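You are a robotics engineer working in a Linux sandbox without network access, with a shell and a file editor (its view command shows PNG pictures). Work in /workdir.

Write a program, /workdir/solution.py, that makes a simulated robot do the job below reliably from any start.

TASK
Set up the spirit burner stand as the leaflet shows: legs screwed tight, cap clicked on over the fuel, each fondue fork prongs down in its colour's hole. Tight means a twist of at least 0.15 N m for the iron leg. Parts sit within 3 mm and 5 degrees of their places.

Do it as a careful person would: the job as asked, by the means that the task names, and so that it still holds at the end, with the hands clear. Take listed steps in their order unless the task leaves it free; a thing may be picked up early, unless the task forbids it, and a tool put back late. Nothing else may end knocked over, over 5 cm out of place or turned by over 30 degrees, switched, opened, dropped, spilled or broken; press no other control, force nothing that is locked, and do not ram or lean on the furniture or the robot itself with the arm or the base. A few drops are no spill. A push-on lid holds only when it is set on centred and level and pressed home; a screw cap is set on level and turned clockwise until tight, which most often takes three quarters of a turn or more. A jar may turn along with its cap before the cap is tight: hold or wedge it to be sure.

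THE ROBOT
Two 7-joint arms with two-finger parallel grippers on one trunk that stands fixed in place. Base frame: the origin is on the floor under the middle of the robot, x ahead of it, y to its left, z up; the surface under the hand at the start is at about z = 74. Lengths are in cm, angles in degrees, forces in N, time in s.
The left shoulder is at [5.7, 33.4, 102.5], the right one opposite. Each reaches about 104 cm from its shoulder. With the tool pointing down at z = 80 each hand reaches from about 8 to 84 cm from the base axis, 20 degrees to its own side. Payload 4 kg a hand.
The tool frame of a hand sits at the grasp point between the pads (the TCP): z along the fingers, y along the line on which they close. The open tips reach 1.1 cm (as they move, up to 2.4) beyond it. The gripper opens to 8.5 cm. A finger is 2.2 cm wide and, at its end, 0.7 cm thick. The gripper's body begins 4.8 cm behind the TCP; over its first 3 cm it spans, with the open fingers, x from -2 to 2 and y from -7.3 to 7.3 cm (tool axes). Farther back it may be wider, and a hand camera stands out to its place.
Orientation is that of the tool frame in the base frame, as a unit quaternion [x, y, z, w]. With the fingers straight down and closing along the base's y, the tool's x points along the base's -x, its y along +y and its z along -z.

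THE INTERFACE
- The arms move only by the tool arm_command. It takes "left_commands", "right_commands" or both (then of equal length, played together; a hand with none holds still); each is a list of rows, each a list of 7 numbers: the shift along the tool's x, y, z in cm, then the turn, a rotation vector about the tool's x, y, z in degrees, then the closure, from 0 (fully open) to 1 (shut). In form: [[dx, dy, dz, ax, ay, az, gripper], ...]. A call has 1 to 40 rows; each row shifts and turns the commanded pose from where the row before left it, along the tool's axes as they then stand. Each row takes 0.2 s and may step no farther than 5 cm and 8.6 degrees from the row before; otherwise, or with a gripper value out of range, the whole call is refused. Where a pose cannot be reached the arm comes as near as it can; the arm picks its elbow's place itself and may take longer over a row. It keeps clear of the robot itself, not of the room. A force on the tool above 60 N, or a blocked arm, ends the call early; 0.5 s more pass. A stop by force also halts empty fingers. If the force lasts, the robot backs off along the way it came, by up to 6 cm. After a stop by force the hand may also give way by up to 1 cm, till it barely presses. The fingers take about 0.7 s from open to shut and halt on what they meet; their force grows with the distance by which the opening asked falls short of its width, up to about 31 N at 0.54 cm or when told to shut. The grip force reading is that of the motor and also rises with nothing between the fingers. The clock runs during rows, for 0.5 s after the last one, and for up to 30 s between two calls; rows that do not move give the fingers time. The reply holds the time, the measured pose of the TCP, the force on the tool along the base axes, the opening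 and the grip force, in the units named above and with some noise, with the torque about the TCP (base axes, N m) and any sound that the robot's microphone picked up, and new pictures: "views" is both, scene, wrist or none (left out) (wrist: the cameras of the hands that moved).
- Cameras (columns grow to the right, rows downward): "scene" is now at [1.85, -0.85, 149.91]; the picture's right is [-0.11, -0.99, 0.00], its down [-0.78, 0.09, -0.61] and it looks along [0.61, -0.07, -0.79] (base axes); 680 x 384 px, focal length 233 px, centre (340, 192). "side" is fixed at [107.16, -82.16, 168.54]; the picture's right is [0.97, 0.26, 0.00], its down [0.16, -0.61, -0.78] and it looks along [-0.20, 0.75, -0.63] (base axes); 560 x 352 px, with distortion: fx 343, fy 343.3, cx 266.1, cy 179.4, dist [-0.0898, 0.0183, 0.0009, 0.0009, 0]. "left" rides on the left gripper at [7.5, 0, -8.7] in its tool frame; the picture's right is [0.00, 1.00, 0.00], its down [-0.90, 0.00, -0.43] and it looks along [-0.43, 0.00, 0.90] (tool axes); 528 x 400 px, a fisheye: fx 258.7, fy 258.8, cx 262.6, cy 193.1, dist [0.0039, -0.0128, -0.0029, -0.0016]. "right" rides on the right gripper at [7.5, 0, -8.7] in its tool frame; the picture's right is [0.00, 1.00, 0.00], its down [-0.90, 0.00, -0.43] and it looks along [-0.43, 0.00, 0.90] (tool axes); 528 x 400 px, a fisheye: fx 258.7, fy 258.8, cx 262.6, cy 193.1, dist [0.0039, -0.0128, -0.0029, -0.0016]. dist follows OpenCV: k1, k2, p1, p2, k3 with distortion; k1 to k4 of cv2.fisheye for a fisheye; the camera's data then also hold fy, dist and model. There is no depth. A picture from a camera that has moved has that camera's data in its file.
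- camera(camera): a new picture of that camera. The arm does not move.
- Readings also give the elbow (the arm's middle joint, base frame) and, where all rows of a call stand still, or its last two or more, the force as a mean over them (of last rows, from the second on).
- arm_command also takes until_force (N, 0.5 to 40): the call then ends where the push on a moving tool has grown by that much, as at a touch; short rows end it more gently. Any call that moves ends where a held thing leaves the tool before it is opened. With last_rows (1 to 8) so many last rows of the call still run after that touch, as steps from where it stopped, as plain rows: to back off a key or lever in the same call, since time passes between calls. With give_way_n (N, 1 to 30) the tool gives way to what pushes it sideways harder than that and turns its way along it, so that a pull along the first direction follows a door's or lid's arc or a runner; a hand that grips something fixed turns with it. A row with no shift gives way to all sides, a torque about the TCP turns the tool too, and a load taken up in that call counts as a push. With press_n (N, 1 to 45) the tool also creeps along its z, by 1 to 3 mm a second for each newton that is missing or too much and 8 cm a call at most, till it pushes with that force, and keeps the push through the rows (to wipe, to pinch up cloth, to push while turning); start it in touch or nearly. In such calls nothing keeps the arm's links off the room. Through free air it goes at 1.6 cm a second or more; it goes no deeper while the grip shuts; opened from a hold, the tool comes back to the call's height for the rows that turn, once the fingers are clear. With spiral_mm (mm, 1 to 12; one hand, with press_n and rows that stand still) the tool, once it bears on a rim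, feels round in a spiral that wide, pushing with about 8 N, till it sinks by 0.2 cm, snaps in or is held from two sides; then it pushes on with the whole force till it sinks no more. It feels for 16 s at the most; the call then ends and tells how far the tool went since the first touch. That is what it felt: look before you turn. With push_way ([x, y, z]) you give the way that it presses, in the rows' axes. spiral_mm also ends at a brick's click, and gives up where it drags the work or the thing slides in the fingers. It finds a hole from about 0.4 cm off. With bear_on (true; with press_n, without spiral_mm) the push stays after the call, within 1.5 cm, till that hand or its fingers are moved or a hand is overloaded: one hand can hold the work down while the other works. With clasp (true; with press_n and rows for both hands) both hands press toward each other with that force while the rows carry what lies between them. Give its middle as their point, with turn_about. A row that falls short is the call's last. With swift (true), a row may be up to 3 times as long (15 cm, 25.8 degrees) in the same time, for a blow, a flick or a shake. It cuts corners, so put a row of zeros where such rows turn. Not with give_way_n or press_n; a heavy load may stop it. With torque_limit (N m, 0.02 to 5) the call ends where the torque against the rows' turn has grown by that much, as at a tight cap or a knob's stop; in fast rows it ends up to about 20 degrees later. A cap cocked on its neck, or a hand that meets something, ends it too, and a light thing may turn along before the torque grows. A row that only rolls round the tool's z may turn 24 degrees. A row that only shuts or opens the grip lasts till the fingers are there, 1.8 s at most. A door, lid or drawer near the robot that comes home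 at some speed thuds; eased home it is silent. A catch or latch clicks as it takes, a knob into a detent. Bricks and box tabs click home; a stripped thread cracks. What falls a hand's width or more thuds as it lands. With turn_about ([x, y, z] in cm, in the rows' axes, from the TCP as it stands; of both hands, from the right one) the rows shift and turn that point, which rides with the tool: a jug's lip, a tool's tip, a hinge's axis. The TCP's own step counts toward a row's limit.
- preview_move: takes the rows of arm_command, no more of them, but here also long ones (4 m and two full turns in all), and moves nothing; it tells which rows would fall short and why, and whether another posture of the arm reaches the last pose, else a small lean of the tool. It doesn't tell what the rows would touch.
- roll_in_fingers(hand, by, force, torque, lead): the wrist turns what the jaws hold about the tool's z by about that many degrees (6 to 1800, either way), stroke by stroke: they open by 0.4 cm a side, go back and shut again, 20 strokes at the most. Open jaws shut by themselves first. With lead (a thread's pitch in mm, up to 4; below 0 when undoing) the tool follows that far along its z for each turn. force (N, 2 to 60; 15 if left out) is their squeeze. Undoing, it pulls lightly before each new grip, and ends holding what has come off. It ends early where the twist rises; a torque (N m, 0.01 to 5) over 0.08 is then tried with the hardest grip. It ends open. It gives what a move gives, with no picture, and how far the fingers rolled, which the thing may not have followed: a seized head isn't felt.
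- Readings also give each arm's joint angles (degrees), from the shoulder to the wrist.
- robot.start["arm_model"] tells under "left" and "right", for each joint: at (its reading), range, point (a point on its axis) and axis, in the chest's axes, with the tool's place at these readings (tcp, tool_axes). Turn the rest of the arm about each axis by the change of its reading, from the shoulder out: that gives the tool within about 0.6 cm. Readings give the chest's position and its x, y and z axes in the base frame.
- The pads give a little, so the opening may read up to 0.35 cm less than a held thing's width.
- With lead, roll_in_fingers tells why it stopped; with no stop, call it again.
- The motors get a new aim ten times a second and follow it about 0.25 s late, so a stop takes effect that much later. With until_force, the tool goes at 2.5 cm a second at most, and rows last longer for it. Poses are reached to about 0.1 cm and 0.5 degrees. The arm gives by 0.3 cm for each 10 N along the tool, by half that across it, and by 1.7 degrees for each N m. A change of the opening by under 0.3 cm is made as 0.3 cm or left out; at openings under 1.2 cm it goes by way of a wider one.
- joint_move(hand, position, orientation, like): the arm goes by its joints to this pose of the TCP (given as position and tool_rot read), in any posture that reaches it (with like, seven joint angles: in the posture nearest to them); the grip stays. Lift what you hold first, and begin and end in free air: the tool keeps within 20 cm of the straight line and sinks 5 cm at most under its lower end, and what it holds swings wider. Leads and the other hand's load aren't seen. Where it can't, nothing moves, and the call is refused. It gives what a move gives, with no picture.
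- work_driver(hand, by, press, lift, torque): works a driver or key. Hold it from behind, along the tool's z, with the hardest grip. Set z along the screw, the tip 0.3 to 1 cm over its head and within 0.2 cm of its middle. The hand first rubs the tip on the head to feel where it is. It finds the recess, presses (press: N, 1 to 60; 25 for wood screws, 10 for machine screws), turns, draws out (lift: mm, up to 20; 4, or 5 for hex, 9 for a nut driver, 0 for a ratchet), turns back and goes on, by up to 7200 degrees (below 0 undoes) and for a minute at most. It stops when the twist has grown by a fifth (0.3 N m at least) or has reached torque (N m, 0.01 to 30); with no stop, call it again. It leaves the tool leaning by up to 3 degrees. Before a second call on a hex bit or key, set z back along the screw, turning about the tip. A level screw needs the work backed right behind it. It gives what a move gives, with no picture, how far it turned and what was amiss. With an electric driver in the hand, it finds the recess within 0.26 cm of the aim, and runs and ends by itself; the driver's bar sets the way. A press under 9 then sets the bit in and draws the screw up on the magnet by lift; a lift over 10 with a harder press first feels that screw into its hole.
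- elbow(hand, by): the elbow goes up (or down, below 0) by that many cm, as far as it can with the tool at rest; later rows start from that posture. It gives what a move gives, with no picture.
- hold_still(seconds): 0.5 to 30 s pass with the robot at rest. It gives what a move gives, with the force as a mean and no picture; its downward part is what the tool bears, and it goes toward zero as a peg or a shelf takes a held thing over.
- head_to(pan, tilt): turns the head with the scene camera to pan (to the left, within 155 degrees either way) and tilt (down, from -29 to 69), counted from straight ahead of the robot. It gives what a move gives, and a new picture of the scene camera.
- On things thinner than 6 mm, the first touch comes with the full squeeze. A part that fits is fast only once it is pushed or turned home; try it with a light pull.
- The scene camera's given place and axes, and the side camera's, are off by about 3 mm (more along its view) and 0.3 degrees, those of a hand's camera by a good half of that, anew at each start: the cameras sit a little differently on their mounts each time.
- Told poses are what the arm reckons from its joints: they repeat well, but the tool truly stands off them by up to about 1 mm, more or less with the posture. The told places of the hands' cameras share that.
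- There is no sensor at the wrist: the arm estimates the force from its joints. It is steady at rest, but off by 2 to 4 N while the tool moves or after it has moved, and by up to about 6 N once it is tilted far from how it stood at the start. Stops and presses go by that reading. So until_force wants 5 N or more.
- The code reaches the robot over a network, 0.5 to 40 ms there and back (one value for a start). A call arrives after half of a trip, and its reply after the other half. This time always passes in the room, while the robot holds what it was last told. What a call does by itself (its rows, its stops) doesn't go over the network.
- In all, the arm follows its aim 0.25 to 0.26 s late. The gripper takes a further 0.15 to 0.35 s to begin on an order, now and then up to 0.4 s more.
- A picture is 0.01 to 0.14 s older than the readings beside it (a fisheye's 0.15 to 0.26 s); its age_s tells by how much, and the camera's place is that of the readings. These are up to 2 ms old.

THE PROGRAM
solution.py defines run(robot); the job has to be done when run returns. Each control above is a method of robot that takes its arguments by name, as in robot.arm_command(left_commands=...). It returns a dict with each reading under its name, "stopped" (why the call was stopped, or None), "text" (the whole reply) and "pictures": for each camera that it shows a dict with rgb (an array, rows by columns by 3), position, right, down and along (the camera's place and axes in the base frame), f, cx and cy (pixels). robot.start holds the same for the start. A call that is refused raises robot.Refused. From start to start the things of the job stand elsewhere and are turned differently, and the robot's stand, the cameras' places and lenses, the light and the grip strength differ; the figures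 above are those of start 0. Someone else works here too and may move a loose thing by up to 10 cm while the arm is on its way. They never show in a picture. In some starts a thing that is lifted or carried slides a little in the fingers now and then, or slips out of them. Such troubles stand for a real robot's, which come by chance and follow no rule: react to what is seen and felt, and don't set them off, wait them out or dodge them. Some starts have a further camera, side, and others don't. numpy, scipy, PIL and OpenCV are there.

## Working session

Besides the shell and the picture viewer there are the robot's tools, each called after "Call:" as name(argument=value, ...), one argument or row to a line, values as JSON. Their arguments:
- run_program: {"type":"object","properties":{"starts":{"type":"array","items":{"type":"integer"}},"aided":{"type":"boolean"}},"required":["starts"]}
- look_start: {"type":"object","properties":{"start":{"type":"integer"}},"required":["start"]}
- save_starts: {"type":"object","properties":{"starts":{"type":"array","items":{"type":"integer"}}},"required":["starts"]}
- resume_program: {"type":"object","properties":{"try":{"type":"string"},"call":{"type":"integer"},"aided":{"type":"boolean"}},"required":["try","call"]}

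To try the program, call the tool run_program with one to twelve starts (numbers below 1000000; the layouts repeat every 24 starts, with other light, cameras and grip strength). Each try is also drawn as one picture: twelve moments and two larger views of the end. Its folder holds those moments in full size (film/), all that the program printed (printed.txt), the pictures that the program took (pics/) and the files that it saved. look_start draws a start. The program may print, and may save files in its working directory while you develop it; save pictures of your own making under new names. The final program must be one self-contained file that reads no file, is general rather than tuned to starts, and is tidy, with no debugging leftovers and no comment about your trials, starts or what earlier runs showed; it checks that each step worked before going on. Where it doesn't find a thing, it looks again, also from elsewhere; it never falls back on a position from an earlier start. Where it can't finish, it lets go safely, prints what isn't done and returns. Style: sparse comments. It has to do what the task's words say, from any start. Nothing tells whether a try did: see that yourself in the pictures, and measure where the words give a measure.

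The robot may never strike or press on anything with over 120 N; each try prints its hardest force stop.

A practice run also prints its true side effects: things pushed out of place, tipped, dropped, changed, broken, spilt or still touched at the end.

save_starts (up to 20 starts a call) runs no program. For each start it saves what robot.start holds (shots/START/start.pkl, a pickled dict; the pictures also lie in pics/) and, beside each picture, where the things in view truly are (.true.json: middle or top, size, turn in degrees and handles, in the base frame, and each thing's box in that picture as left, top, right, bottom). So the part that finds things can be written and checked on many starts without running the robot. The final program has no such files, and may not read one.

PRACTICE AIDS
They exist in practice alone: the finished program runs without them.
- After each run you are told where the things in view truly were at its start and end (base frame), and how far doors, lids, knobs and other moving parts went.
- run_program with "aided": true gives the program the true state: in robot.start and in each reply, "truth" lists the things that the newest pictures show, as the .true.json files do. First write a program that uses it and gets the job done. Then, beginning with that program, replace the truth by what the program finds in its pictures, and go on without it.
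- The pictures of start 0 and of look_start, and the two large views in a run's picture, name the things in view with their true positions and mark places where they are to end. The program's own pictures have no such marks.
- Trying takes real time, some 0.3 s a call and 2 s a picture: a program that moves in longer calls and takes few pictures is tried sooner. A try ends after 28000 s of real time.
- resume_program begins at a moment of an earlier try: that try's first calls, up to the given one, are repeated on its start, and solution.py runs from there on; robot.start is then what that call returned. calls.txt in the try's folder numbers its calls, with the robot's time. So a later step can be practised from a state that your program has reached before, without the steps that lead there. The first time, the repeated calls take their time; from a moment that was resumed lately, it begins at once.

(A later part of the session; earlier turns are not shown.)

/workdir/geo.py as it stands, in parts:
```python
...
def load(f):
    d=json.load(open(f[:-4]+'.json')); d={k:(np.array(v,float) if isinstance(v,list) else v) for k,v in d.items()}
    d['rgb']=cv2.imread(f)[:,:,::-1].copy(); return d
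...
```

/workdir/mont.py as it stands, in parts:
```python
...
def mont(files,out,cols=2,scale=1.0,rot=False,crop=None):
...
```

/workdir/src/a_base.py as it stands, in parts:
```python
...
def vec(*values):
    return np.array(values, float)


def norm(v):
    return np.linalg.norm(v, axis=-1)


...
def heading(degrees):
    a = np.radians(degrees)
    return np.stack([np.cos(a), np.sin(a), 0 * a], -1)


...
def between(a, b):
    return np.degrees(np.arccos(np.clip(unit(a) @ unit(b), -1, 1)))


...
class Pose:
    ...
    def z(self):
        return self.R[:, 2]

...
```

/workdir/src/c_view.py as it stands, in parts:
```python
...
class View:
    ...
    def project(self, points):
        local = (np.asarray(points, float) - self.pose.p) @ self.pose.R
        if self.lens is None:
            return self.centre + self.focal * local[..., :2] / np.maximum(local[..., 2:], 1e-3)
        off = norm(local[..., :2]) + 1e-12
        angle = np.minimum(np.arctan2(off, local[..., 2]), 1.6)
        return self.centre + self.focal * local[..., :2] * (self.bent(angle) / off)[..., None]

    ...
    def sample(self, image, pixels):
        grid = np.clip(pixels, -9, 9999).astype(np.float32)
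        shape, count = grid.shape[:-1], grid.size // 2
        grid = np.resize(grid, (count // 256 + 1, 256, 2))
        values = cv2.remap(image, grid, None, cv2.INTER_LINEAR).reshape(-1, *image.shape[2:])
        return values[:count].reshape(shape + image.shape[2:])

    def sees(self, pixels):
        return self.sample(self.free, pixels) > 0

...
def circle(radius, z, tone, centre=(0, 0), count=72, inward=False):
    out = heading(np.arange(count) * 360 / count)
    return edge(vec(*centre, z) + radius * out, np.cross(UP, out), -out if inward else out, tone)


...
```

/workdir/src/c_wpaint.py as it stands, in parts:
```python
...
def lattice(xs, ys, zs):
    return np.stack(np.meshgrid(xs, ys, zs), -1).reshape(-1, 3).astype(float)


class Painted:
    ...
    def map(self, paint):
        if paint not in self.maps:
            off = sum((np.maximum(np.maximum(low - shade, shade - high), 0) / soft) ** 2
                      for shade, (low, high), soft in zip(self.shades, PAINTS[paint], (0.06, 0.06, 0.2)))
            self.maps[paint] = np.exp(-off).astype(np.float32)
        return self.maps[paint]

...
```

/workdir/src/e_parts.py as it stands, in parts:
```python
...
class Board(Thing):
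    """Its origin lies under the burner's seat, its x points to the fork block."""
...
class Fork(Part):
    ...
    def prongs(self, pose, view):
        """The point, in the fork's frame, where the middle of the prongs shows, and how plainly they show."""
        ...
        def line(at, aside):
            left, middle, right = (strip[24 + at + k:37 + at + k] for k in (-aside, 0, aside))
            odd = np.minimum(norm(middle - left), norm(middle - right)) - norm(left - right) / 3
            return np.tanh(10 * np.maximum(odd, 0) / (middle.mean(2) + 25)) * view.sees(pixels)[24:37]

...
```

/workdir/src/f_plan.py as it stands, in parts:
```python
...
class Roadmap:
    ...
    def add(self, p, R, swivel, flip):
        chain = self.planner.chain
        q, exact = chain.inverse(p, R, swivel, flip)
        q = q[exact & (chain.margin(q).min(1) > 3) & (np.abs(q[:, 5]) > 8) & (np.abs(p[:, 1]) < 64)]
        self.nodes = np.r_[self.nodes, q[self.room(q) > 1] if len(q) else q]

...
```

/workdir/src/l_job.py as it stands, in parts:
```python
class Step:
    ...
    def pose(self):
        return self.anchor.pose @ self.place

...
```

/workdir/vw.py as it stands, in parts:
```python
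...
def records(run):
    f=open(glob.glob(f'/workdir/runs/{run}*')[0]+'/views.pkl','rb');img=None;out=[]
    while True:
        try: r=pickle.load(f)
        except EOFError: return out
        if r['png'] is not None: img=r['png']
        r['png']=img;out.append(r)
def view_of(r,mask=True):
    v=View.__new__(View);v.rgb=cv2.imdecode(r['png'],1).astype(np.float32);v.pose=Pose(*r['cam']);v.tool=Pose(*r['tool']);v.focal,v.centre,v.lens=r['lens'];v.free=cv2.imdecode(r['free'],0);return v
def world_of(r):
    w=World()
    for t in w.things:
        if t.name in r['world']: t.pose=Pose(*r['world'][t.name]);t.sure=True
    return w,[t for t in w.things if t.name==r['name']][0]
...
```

```bash
cd /workdir && cat > t22.py <<'EOF'
from vw import *
ims=[]
for a in sys.argv[1:]:
    run,ns=a.split(':')
    R=records(run)
    for n in map(int,ns.split(',')):
        r=[r for r in R if r['n']<n and r['name']=='board'][-1];w,_=world_of(r);v=view_of(r)
        f=min((f for f in w.forks if f.pose.z[2]>.9),key=lambda f:-f.pose.p[2])
        hole=w.board.pose@Board.holes[f.colour]
        c=v.project(hole);S=8;h=30
        x,y=np.round(c-[h,h-8]).astype(int);im=cv2.resize(np.clip(v.rgb[y:y+2*h,x:x+2*h,::-1]*1.1,0,255).astype(np.uint8),None,fx=S,fy=S,interpolation=cv2.INTER_CUBIC)
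        for P,col in ((f.pose@[[0,.3,0],[0,-.3,0],[0,.3,2.3],[0,-.3,2.3],[0,0,1.15]],(0,255,0)),(hole+.47*heading(np.arange(0,360,30)),(0,255,255))):
            for u in v.project(P): cv2.circle(im,tuple(np.round((u-[x,y]+.5)*S).astype(int)),2,col,-1)
        seen,plain=f.prongs(f.pose,v)
        cv2.putText(im,f"{run[4:]} {r['n']} {plain:.2f} {seen[1]:.2f} {seen[2]:.2f} ang{between(f.pose.z,v.pose.p-f.pose.p):.0f}",(4,16),0,.5,(0,0,255),2);ims.append(im)
mont(ims,'v/a.png',4)
EOF
python t22.py 025_start1/../025_start1:632,798,810,822,891,975,987,1066 2>&1 | tail -3; sed -i "s#glob.glob(f'/workdir/runs/{run}\*')\[0\]#sorted(glob.glob(f'/workdir/runs/{run}*'))[0]#" vw.py;  python t22.py 025_start1:632,798,810,822,891,975,987,1066 025_start13:664,677 025_start14:664,677
```

```text
                                           ~~~~~~~~~~^^^^^^^^^^^^^^^^^^^^^^^^^^^^^^^^^^^^^^^^^^^^^^^^^^^^^^^^^^^^^^^^^^^^^^^^^^^^^^^^^^^^^^^^^^^^^^^^^^^^^^^^^^^^^^
cv2.error: OpenCV(4.12.0) /io/opencv/modules/imgproc/src/resize.cpp:4208: error: (-215:Assertion failed) !ssize.empty() in function 'resize'
Traceback (most recent call last):
  File "/workdir/t22.py", line 11, in <module>
    x,y=np.round(c-[h,h-8]).astype(int);im=cv2.resize(np.clip(v.rgb[y:y+2*h,x:x+2*h,::-1]*1.1,0,255).astype(np.uint8),None,fx=S,fy=S,interpolation=cv2.INTER_CUBIC)
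                                           ~~~~~~~~~~^^^^^^^^^^^^^^^^^^^^^^^^^^^^^^^^^^^^^^^^^^^^^^^^^^^^^^^^^^^^^^^^^^^^^^^^^^^^^^^^^^^^^^^^^^^^^^^^^^^^^^^^^^^^^^
cv2.error: OpenCV(4.12.0) /io/opencv/modules/imgproc/src/resize.cpp:4208: error: (-215:Assertion failed) !ssize.empty() in function 'resize'
```

View /workdir/v/a.png

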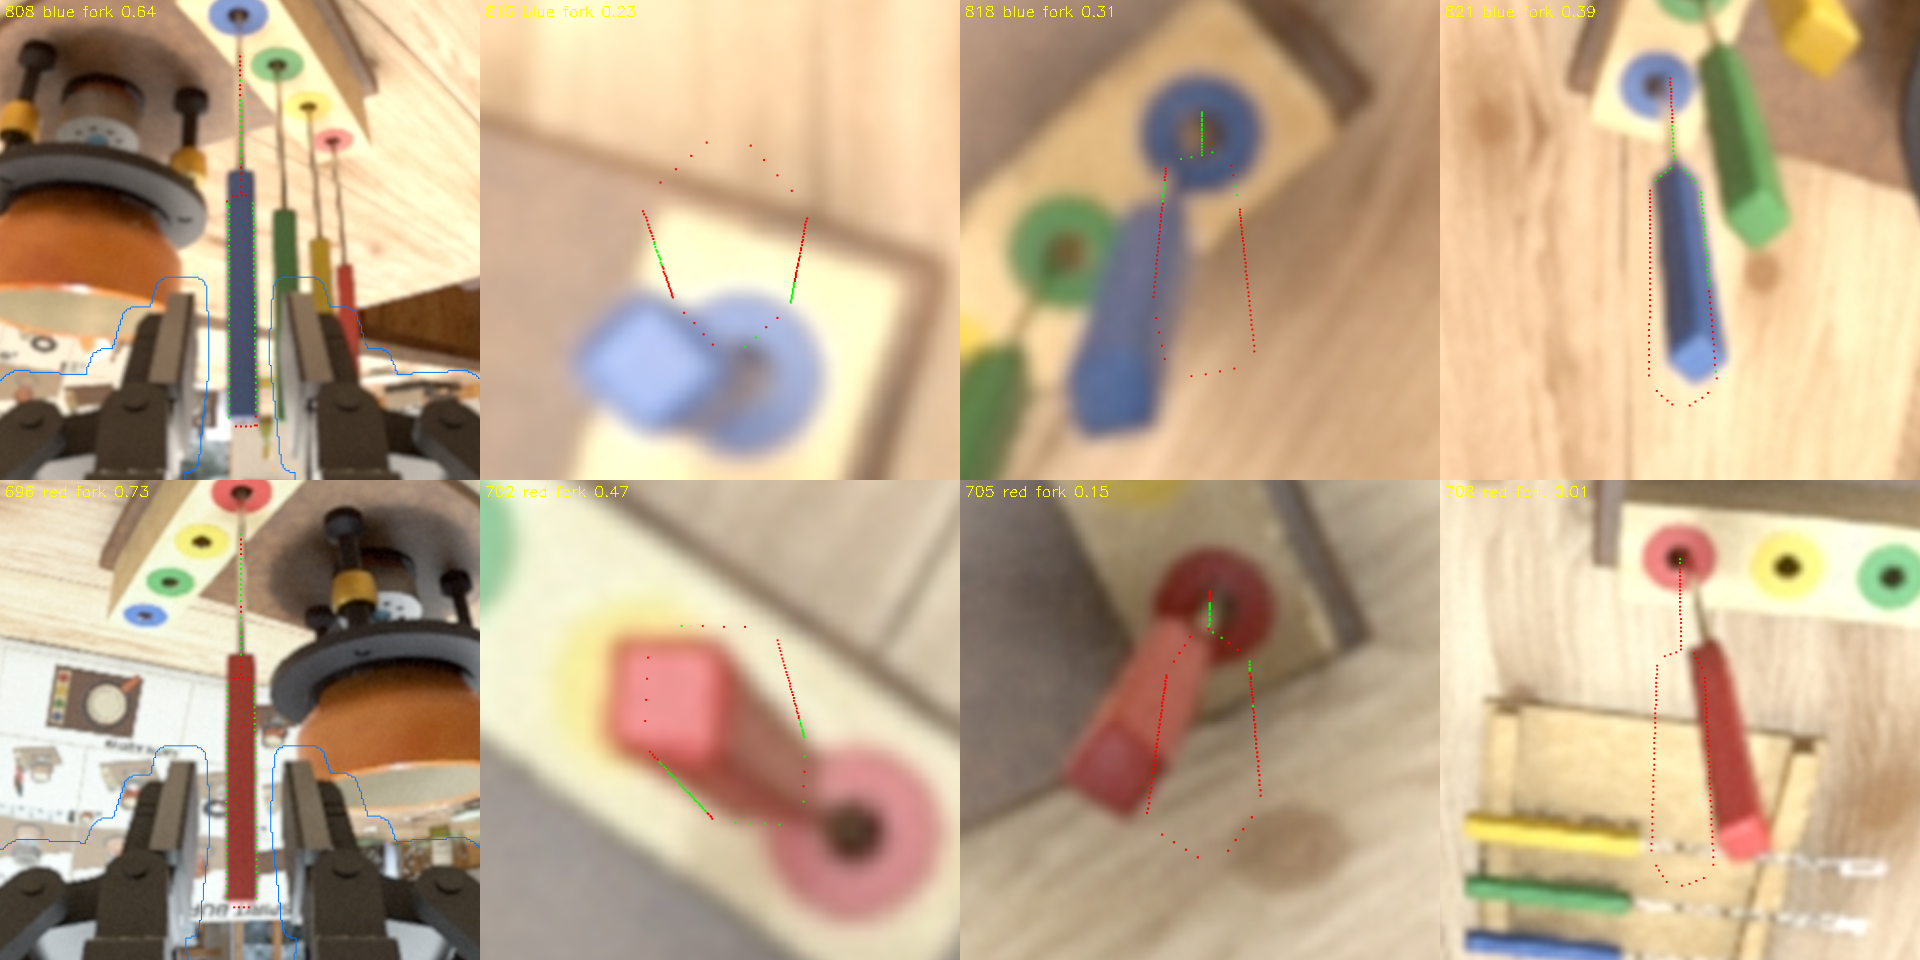

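```bash
cd /workdir && sed -i 's#np.clip(v.rgb\[y:y+2\*h,x:x+2\*h,::-1\]#np.clip(np.pad(v.rgb,((60,60),(60,60),(0,0)))[y+60:y+60+2*h,x+60:x+60+2*h,::-1]#' t22.py && python t22.py 025_start1:632,798,810,822,891,975,987,1066 025_start13:664,677 025_start14:664,677
```

```text
(no output)
```

View /workdir/v/a.png

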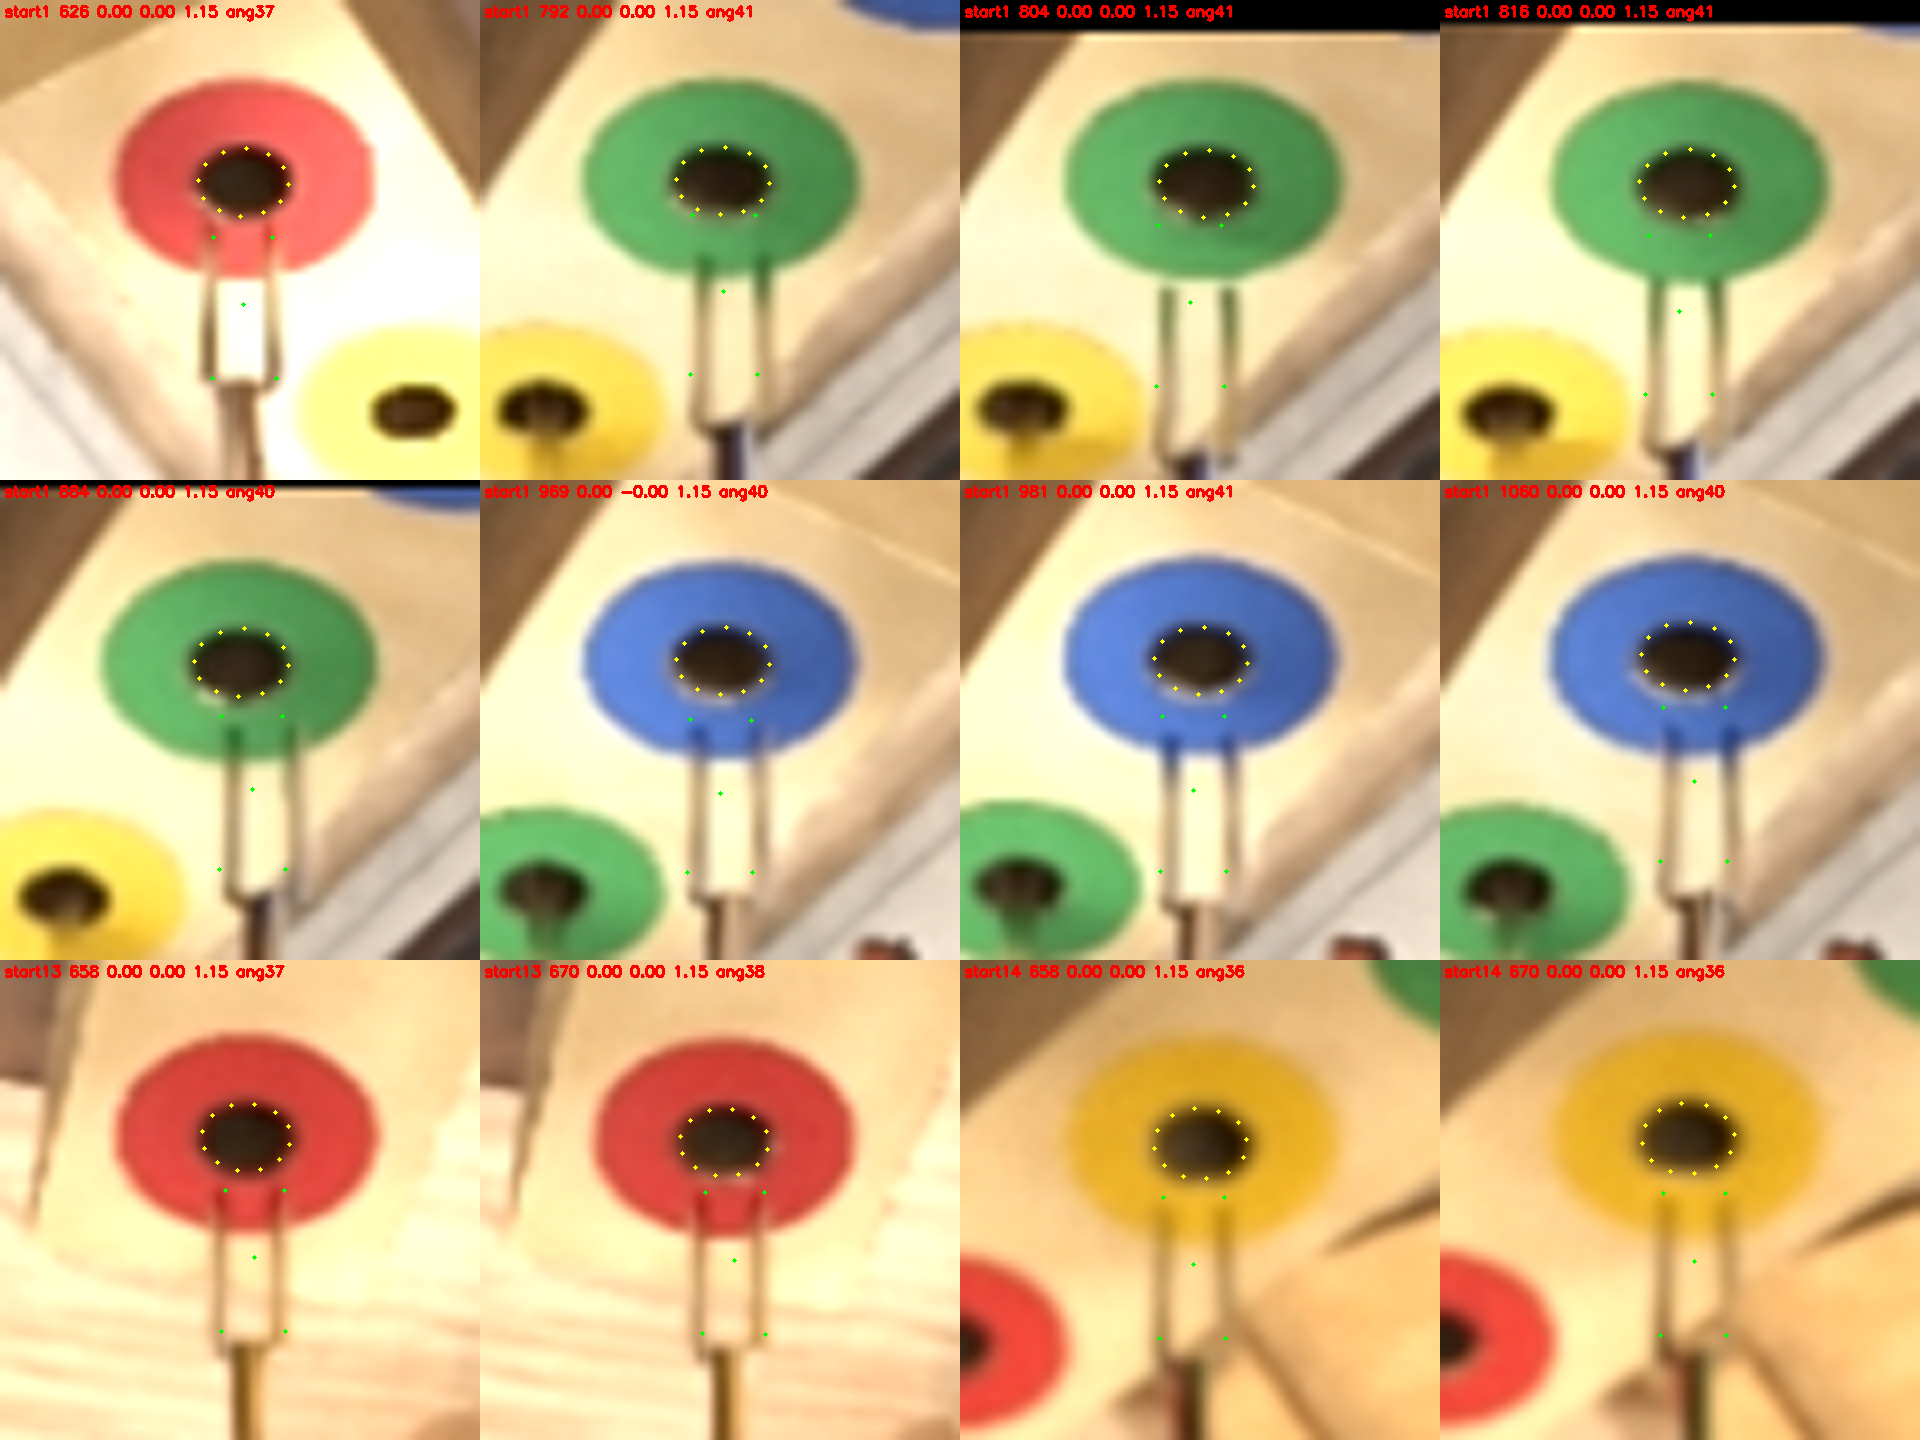

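```bash
cd /workdir && grep -n "c78[0-9]\]\|c79[0-9]\]\|c80[0-4]\]" runs/025_start1/log.txt | cut -c1-140; grep "c96[0-9]\]" runs/025_start1/log.txt | cut -c1-140;  grep "c65[5-8]\]" runs/025_start14/log.txt | cut -c1-140; python vw.py 025_start1 792:green 804:green 969:blue
```

```text
283:[1399s c781]     fit green fork hand 1.00/63 [ 0.   -0.   -0.02  0.    0.01  0.  ] sd [0.01 0.01 0.07 0.2  0.15 0.1 ]
284:[1410s c789]     fit green fork hand 0.69/62 [-0.   -0.01 -0.02  0.01  0.    0.  ] sd [0.01 0.02 0.02 0.13 0.15 0.2 ]
285:[1410s c789]     fit green fork hand 0.66/61 [-0.02 -0.01 -0.07  0.01  3.35  0.  ] sd [0.15 0.02 0.11 0.15 5.54 0.5 ]
286:[1410s c789]     fit green fork hand 0.67/61 [-0.03 -0.01 -0.85  0.    1.63  0.  ] sd [0.15 0.02 0.14 0.16 6.05 0.5 ]
287:[1410s c789]     fit green fork hand 0.43/75 [-0.01 -0.02  0.18  0.02  3.22  0.  ] sd [0.15 0.02 0.2  0.17 5.65 0.5 ]
288:[1410s c789]     fit green fork hand 0.64/59 [-0.01 -0.01  0.73  0.03  3.96 -0.  ] sd [0.15 0.02 0.09 0.14 5.32 0.5 ]
289:[1410s c789]     fit green fork hand 0.43/53 [-0.01 -0.01 -1.13 -0.04  0.78 -0.  ] sd [0.15 0.02 0.17 0.18 7.1  0.5 ]
290:[1410s c789]     fit board aim 0.99/89 [ 0.    0.    0.   -0.    0.    0.08] sd [0.02 0.05 0.   0.   0.   0.32]
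291:[1413s c792]     fit green fork hand 0.69/62 [ 0.   -0.    0.    0.08  0.    0.  ] sd [0.01 0.02 0.02 0.14 0.15 0.2 ]
292:[1413s c792]     fit green fork hand 0.66/59 [-0.01  0.01 -0.03  0.23  2.21  0.  ] sd [0.15 0.02 0.11 0.16 5.64 0.5 ]
293:[1413s c792]     fit green fork hand 0.69/59 [-0.02  0.01 -0.81  0.22  0.73  0.  ] sd [0.15 0.02 0.14 0.16 5.99 0.5 ]
294:[1413s c792]     fit green fork hand 0.41/73 [-0.01  0.01  0.02  0.25  2.21  0.  ] sd [0.15 0.02 0.19 0.15 5.51 0.5 ]
295:[1413s c792]     fit green fork hand 0.68/59 [-0.    0.    0.76  0.25  3.03  0.  ] sd [0.15 0.02 0.09 0.15 5.28 0.5 ]
296:[1413s c792]     fit green fork hand 0.42/55 [-0.02  0.01  0.02  0.24  1.96  0.  ] sd [0.15 0.02 0.8  0.17 6.47 0.5 ]
297:[1413s c792]     fit board aim 0.98/173 [ 0.    0.01 -0.   -0.    0.   -0.05] sd [0.01 0.04 0.   0.   0.   0.23]
298:[1419s c798]   LOWERED green fork 4.98 off [-0.02  0.03] F [0.4 1.6 3.8]
299:[1421s c801]     fit green fork hand 0.64/59 [0.   0.01 0.01 0.04 0.   0.  ] sd [0.01 0.02 0.02 0.13 0.15 0.2 ]
300:[1421s c801]     fit green fork hand 0.63/59 [-0.01  0.01 -0.03  0.13  2.45 -0.  ] sd [0.15 0.02 0.11 0.16 5.56 0.5 ]
301:[1421s c801]     fit green fork hand 0.63/59 [-0.02  0.01 -0.8   0.12  1.03 -0.  ] sd [0.15 0.02 0.13 0.16 5.97 0.5 ]
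302:[1421s c801]     fit green fork hand 0.42/71 [-0.01  0.01 -0.33  0.11  1.53  0.  ] sd [0.15 0.02 0.19 0.16 5.65 0.5 ]
303:[1421s c801]     fit green fork hand 0.61/59 [-0.    0.01  0.76  0.13  3.19 -0.  ] sd [0.15 0.02 0.09 0.15 5.17 0.5 ]
304:[1421s c801]     fit green fork hand 0.42/53 [-0.02  0.01 -1.05  0.09 -0.55 -0.  ] sd [0.15 0.02 0.29 0.17 6.88 0.5 ]
305:[1421s c801]     fit board aim 1.00/87 [-0.01  0.03  0.   -0.    0.    0.13] sd [0.02 0.06 0.   0.   0.   0.33]
306:[1423s c804]     fit green fork hand 0.57/61 [ 0.   -0.02 -0.01  0.13 -0.    0.01] sd [0.01 0.02 0.02 0.17 0.15 0.2 ]
307:[1423s c804]     fit green fork hand 0.69/59 [-0.01  0.02 -0.04  0.54  1.7   0.01] sd [0.15 0.02 0.11 0.17 5.83 0.5 ]
308:[1423s c804]     fit green fork hand 0.64/59 [-0.01  0.02 -0.81  0.49 -0.14  0.02] sd [0.15 0.02 0.14 0.18 6.24 0.5 ]
309:[1423s c804]     fit green fork hand 0.33/87 [0.01 0.02 0.24 0.49 1.7  0.01] sd [0.15 0.02 0.2  0.19 5.83 0.5 ]
310:[1423s c804]     fit green fork hand 0.64/59 [0.   0.01 0.75 0.54 2.62 0.01] sd [0.15 0.02 0.09 0.16 5.46 0.5 ]
311:[1423s c804]     fit green fork hand 0.46/54 [ 0.   -0.   -1.49  0.42 -2.37  0.02] sd [0.15 0.02 0.1  0.2  7.56 0.5 ]
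312:[1423s c804]     fit board aim 0.99/168 [ 0.02 -0.01 -0.   -0.    0.   -0.05] sd [0.02 0.04 0.   0.   0.   0.25]
[1663s c966]     fit blue fork hand 0.44/61 [-0.   -0.   -0.03  0.04 -0.    0.  ] sd [0.01 0.02 0.02 0.16 0.15 0.2 ]
[1663s c966]     fit blue fork hand 0.49/61 [-0.01 -0.01 -0.07  0.29  1.82  0.01] sd [0.15 0.02 0.12 0.23 5.86 0.5 ]
[1663s c966]     fit blue fork hand 0.46/61 [-0.01 -0.01 -0.83  0.25  0.02  0.01] sd [0.15 0.02 0.15 0.24 6.17 0.5 ]
[1663s c966]     fit blue fork hand 0.27/75 [-0.01  0.    0.07  0.33  2.3   0.  ] sd [0.15 0.02 0.21 0.23 5.66 0.5 ]
[1663s c966]     fit blue fork hand 0.51/61 [-0.01 -0.01  0.71  0.33  3.1   0.  ] sd [0.15 0.02 0.1  0.22 5.43 0.5 ]
[1663s c966]     fit blue fork hand 0.23/53 [-0.01 -0.01  0.02  0.26  2.    0.01] sd [0.15 0.02 0.8  0.27 6.44 0.5 ]
[1663s c966]     fit board aim 0.99/118 [-0.02  0.01 -0.   -0.   -0.    0.09] sd [0.02 0.04 0.   0.   0.   0.23]
[1666s c969]     fit blue fork hand 0.51/61 [-0.   -0.01 -0.01  0.06 -0.    0.  ] sd [0.01 0.02 0.02 0.15 0.15 0.2 ]
[1666s c969]     fit blue fork hand 0.51/61 [-0.02 -0.01 -0.05  0.3   2.75  0.  ] sd [0.15 0.02 0.12 0.2  5.68 0.5 ]
[1666s c969]     fit blue fork hand 0.52/61 [-0.03 -0.01 -0.81  0.26  0.6   0.01] sd [0.15 0.02 0.15 0.23 6.14 0.5 ]
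[1666s c969]     fit blue fork hand 0.36/72 [-0.03 -0.01 -0.48  0.24  0.8   0.  ] sd [0.15 0.02 0.2  0.22 5.68 0.5 ]
[1666s c969]     fit blue fork hand 0.49/61 [-0.01 -0.01  0.74  0.27  3.53  0.  ] sd [0.15 0.02 0.1  0.17 5.24 0.5 ]
[1666s c969]     fit blue fork hand 0.24/50 [-0.02 -0.01 -1.24  0.14  0.58  0.01] sd [0.15 0.02 0.11 0.26 7.15 0.5 ]
[1666s c969]     fit board aim 0.98/236 [ 0.01  0.01 -0.   -0.   -0.   -0.03] sd [0.01 0.03 0.   0.   0.   0.17]
[1252s c655]     fit yellow fork hand 0.87/61 [-0.   -0.03 -0.01  0.02  0.    0.  ] sd [0.01 0.02 0.02 0.13 0.15 0.2 ]
[1252s c655]     fit board aim 0.96/77 [-0.12  0.08  0.   -0.   -0.    0.01] sd [0.07 0.02 0.   0.   0.   0.37]
[1254s c658]     fit yellow fork hand 0.82/61 [-0.   -0.01  0.01  0.01  0.    0.  ] sd [0.01 0.01 0.02 0.13 0.15 0.2 ]
[1254s c658]     fit yellow fork hand 0.79/61 [-0.01  0.   -0.01  0.07  1.8   0.02] sd [0.14 0.02 0.08 0.18 6.34 0.5 ]
[1254s c658]     fit board aim 0.94/157 [ 0.01 -0.01  0.   -0.   -0.   -0.01] sd [0.04 0.02 0.   0.   0.   0.24]
```

View /workdir/v/a.png

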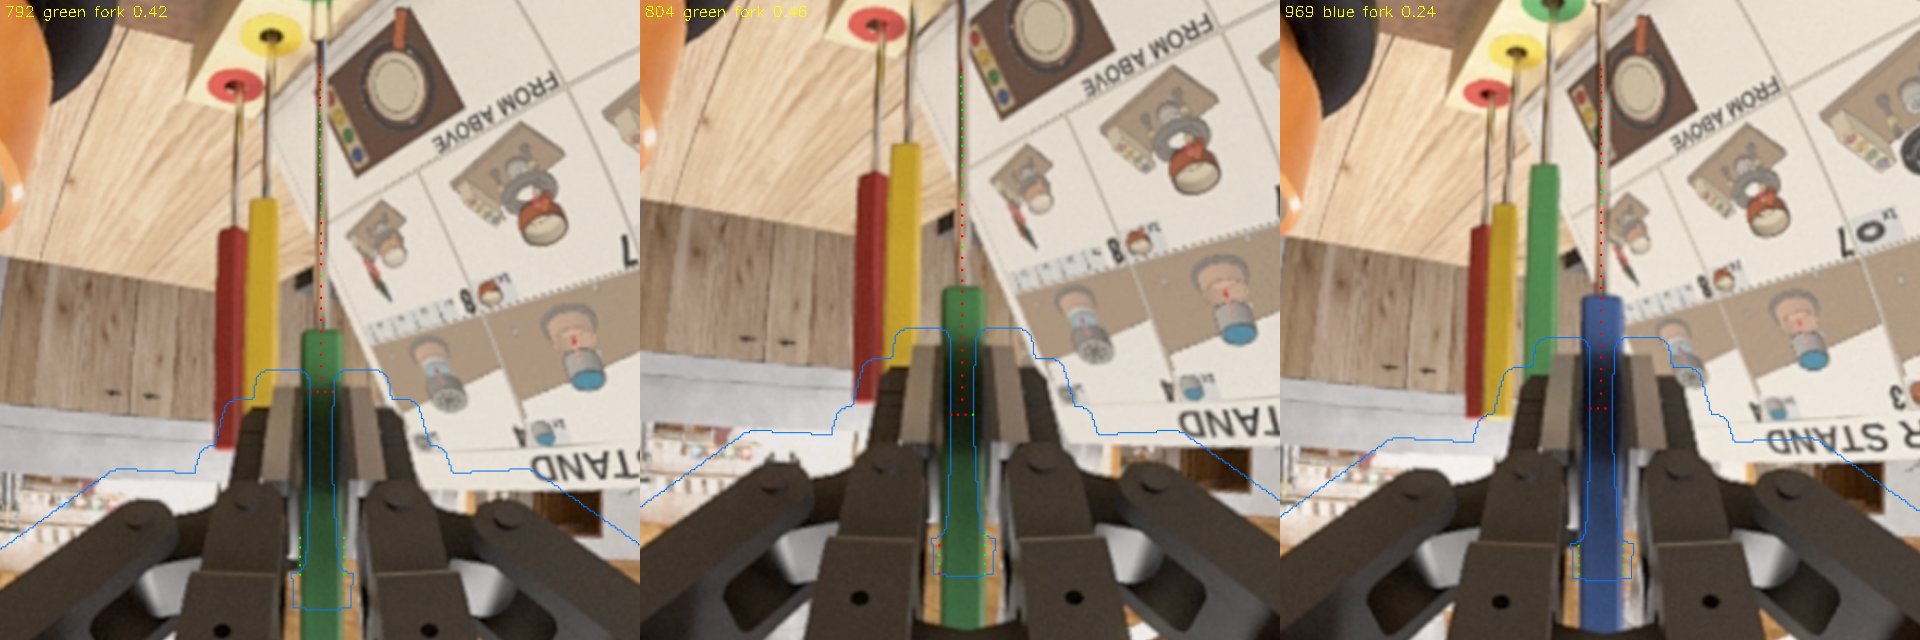

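```bash
cd /workdir && cat > t23.py <<'EOF'
from vw import *
def fork_views(pat='runs/02[045]_*'):
    out=[]
    for d in sorted(glob.glob(pat)):
        seen=set()
        for r in records(d[5:]):
            if 'fork' in r['name'] and r['kind']=='fit' and r['n'] not in seen:
                seen.add(r['n']);r['run']=d[5:];t=[t for t in r['truth'] or [] if t['name'].startswith(r['name'].split()[0])];r['truth']=t[0] if t else None;out.append(r)
    return out
if __name__=='__main__':
    R=fork_views();pickle.dump(R,open('/tmp/forks.pkl','wb'));print(len(R))
    P=[]
    for r in R:
        w,f=world_of(r);v=view_of(r);pose=Pose(*r['pose'])
        if pose.z[2]<.9: continue
        seen,plain=f.prongs(pose,v);P.append(plain)
        if r['run']=='025_start1': print(r['n'],seen.round(2),round(plain,2),end=' | ')
    print(np.percentile(P,[0,5,25,50,75]),np.mean(np.array(P)<.25))
EOF
python t23.py
```

```text
341
623 [ 0.   -0.03  1.15] 1.04 | 626 [ 0.   -0.04  1.21] 0.91 | 704 [0.   0.09 1.13] 1.02 | 707 [0.   0.04 1.06] 0.84 | 789 [0.   0.05 0.85] 0.65 | 792 [0.   0.   0.91] 0.89 | 801 [0.   0.09 1.25] 0.54 | 804 [ 0.   -0.02  1.23] 0.79 | 813 [0.   0.03 1.44] 0.54 | 816 [0.   0.03 1.05] 0.74 | 881 [0.   0.01 1.17] 0.84 | 884 [0.   0.   1.13] 0.86 | 966 [ 0.   -0.03  1.12] 0.68 | 969 [0.   0.01 1.12] 0.92 | 978 [0.   0.03 1.06] 0.6 | 981 [ 0.   -0.02  1.03] 0.94 | 990 [0.   0.05 0.89] 0.47 | 993 [ 0.   -0.    1.12] 0.58 | 1057 [0.   0.04 1.12] 0.74 | 1060 [ 0.   -0.02  1.01] 0.92 | 1069 [0.   0.05 1.08] 0.59 | 1072 [ 0.   -0.05  1.15] 0.93 | 1081 [0.   0.08 1.09] 0.57 | 1084 [ 0.   -0.05  1.08] 0.88 | 1171 [0.   0.1  1.03] 0.74 | 1174 [ 0.   -0.01  1.17] 0.84 | 1183 [ 0.   -0.07  1.1 ] 0.77 | 1186 [0.   0.01 1.47] 0.77 | 1195 [0.   0.07 1.08] 0.61 | 1198 [0.   0.05 1.78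] 0.94 | [0.467 0.594 0.812 0.928 1.002] 0.0
```

```bash
cd /workdir && cat > t24.py <<'EOF'
from vw import *
R=pickle.load(open('/tmp/forks.pkl','rb'))
def strip_of(r):
    w,f=world_of(r);v=view_of(r);pose=Pose(*r['pose'])
    ys, zs = np.arange(-30, 31) * 0.025, np.arange(-120, 220) * 0.05
    pixels = v.project(pose @ lattice([0], ys, zs)).reshape(len(ys), len(zs), 2)
    return f,v,pose,v.sample(v.rgb,pixels),v.sees(pixels),zs
if __name__=='__main__':
    rows=[]
    for r in R:
        if r['run']=='025_start1' and r['n'] in (626,792,804,816,969,1060,1198) or r['run']=='025_start14' and r['n']==658:
            f,v,pose,S,ok,zs=strip_of(r);seen,plain=f.prongs(pose,v)
            im=cv2.resize(np.clip(S[:,60:260,::-1]*(0.5+0.5*ok[:,60:260,None]),0,255).astype(np.uint8),None,fx=4,fy=2,interpolation=cv2.INTER_CUBIC)
            for z,c in ((0,(0,0,255)),(2.3,(0,0,255)),(seen[2]-1.15,(0,255,0)),(seen[2]+1.15,(0,255,0))): x=int((z+3)*80);cv2.line(im,(x,0),(x,20),c,1)
            cv2.putText(im,str(r['n']),(4,16),0,.5,(0,0,255),1);rows.append(im)
    cv2.imwrite('v/a.png',np.hstack([np.vstack(rows[:4]),np.vstack(rows[4:])]))
EOF
python t24.py
```

```text
(no output)
```

View /workdir/v/a.png

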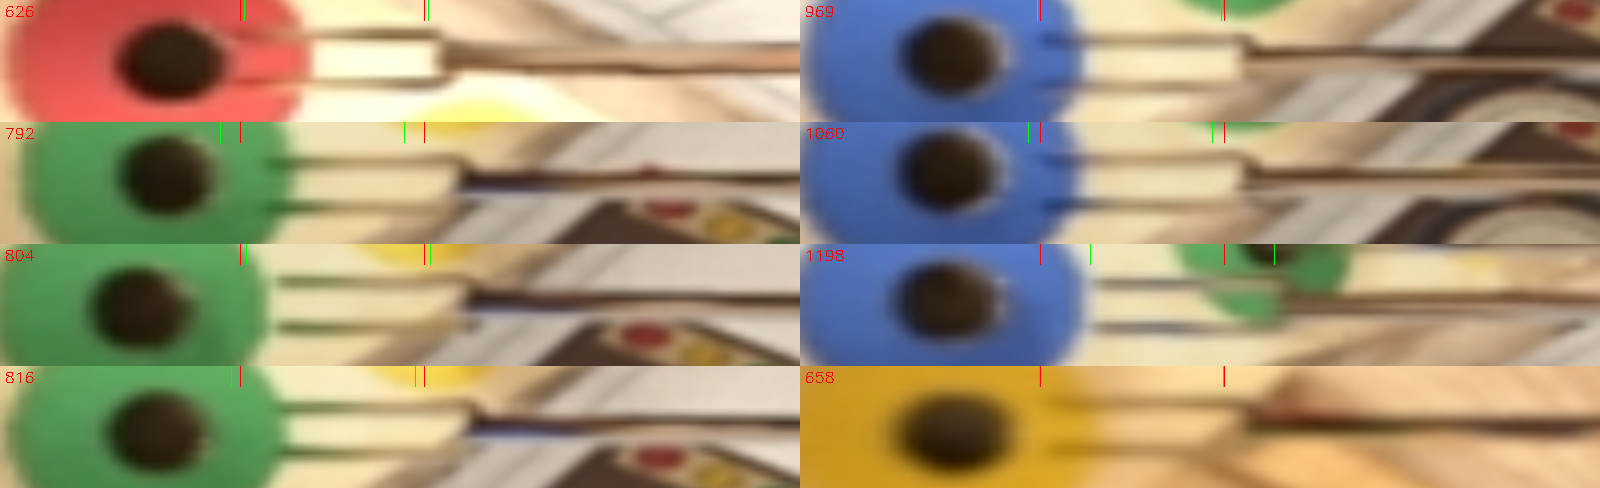

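```bash
cd /workdir && cat > t25.py <<'EOF'
from t24 import *
def prongs(pose, view, L=48, A=0.5, B=0.3, C=0.3, W=8):
    ys, zs = np.arange(-30, 31) * 0.025, np.arange(-120, 220) * 0.05
    pixels = view.project(pose @ lattice([0], ys, zs)).reshape(len(ys), len(zs), 2)
    strip = ndimage.gaussian_filter(view.sample(view.rgb, pixels), (1, 1.5, 0))
    def contrast(odd, middle):
        return np.tanh(10 * np.maximum(odd, 0) / (middle.mean(2) + 25)) * view.sees(pixels)[24:37]
    def line(at):
        left, middle, right = (strip[24 + at + k:37 + at + k] for k in (-9, 0, 9))
        return contrast(np.minimum(norm(middle - left), norm(middle - right)) - norm(left - right) / 3, middle)
    def mean(shown, first, last):
        return sum(np.roll(shown, -k, 1) for k in range(first, last)) / (last - first)
    pair = (np.sqrt(line(-12) * line(12)) + line(-12) + line(12)) / 3
    gap = strip[24:37]
    bar = contrast(norm(mean(gap, L - 3, L) - mean(gap, L + 1, L + 4)) / 4, gap)
    score = mean(pair, 0, L) + A * (mean(pair, 0, W) - mean(pair, -W, 0)) + B * (mean(pair, L - W, L) - mean(pair, L + 3, L + 3 + W)) + C * bar
    likely = score - 0.4 * np.tanh((zs / 1.5) ** 2)
    near = np.exp(30 * (likely - likely.max()))
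    i, j = ndimage.center_of_mass(near * (near > 0.1))
    return vec(0, ys[24] + 0.025 * i, zs[0] + 0.05 * j), score[round(i), round(j)]
D=[]
for r in R:
    pose=Pose(*r['pose'])
    if pose.z[2]>.9: w,f=world_of(r);D.append((r,view_of(r),pose,f))
def evaluate(fn):
    out=[fn(pose,v,f) for r,v,pose,f in D];d=[]
    for k in range(1,len(D)):
        (r0,v0,p0,_),(r1,v1,p1,_)=D[k-1],D[k]
        if r0['run']==r1['run'] and r1['n']-r0['n']==3:
            u=v0.project(p0@out[k-1][0]);u1=v1.project(p1@out[k][0]);d.append((k,*(u1-u)))
    d=np.array(d);return out,d
if __name__=='__main__':
    o,d=evaluate(lambda p,v,f:f.prongs(p,v));print('old',len(d),d[:,1:].std(0),np.percentile(np.abs(d[:,2]),[50,90,100]))
    for kw in ({},dict(A=0,B=0,C=0),dict(A=1),dict(B=0),dict(C=0),dict(C=.6),dict(W=5),dict(W=12),dict(L=46),dict(L=50),dict(B=.6),dict(A=.25)):
        o,d=evaluate(lambda p,v,f:prongs(p,v,**kw));print(kw,d[:,1:].std(0),np.percentile(np.abs(d[:,2]),[50,90,100]),np.percentile([s for _,s in o],[0,5,50]))
EOF
python t25.py
```

```text
old 81 [0.387 0.897] [0.373 1.117 5.19 ]
{} [0.434 9.407] [ 0.423  1.313 85.048] [0.754 1.096 1.678]
{'A': 0, 'B': 0, 'C': 0} [0.314 0.804] [0.343 1.28  2.683] [0.46  0.571 0.896]
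{'A': 1} [0.464 9.455] [ 0.452  1.553 85.482] [1.026 1.408 2.044]
{'B': 0} [0.434 9.462] [ 0.475  1.293 85.406] [0.857 0.963 1.496]
{'C': 0} [0.411 9.445] [ 0.468  1.829 85.257] [0.757 0.974 1.465]
{'C': 0.6} [ 0.624 11.92 ] [ 0.399  2.895 84.89 ] [0.258 1.215 1.908]
{'W': 5} [0.445 9.431] [ 0.437  1.683 85.33 ] [0.77  1.064 1.632]
{'W': 12} [0.44  9.398] [ 0.327  1.266 84.627] [0.883 1.094 1.687]
{'L': 46} [0.488 9.469] [ 0.352  1.439 85.541] [0.858 1.086 1.655]
{'L': 50} [0.395 6.786] [ 0.395  1.345 61.134] [0.302 1.044 1.657]
{'B': 0.6} [0.455 9.393] [ 0.387  1.5   84.798] [0.931 1.166 1.878]
{'A': 0.25} [0.428 9.391] [ 0.327  1.368 84.733] [0.556 0.908 1.508]
```

```bash
cd /workdir && sed -i 's/def prongs(pose, view, L=48, A=0.5, B=0.3, C=0.3, W=8):/def prongs(pose, view, L=48, A=0.3, B=0.3, C=0.2, W=12):/; s/score - 0.4 \* np.tanh((zs/score - 0.8 * np.tanh((zs/' t25.py && cat > t26.py <<'EOF'
from t25 import *
o,d=evaluate(lambda p,v,f:prongs(p,v));print(d[:,1:].std(0),np.percentile(np.abs(d[:,2]),[50,90,100]),np.percentile([s for _,s in o],[0,5,50]))
ks=[int(k)+j for k in d[np.argsort(-np.abs(d[:,2]))[:5],0] for j in (-1,0)]+list(np.argsort([s for _,s in o])[:4])+list(np.argsort([-abs(p[2]) for p,_ in o])[:5])
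rows=[];acc=0
for k,(r,v,pose,f) in enumerate(D):
    S=strip_of(dict(r,pose=(pose@o[k][0],pose.R)))[3];acc=acc+S/len(D)
def row(S,z0,label):
    im=cv2.resize(np.clip(S[:,80:220,::-1],0,255).astype(np.uint8),None,fx=4,fy=2,interpolation=cv2.INTER_CUBIC)
    for z,c in ((0,(0,0,255)),(z0,(0,255,0)),(z0+2.4,(0,255,0))): x=int((z+2)*80+2);cv2.line(im,(x,0),(x,30),c,1)
    cv2.putText(im,label,(4,116),0,.5,(255,0,0),1);return im
for k in ks:
    r=D[k][0];rows.append(row(strip_of(r)[3],o[k][0][2],f"{r['run']} {r['n']} {o[k][1]:.2f}"))
rows+=[row((acc-acc.mean())*2.5+150,0,'mean')]*2
cv2.imwrite('v/a.png',np.hstack([np.vstack(rows[i*7:i*7+7]) for i in range(3)]))
EOF
python t26.py
```

```text
[0.4   0.775] [0.292 1.357 2.995] [0.688 0.914 1.475]
```

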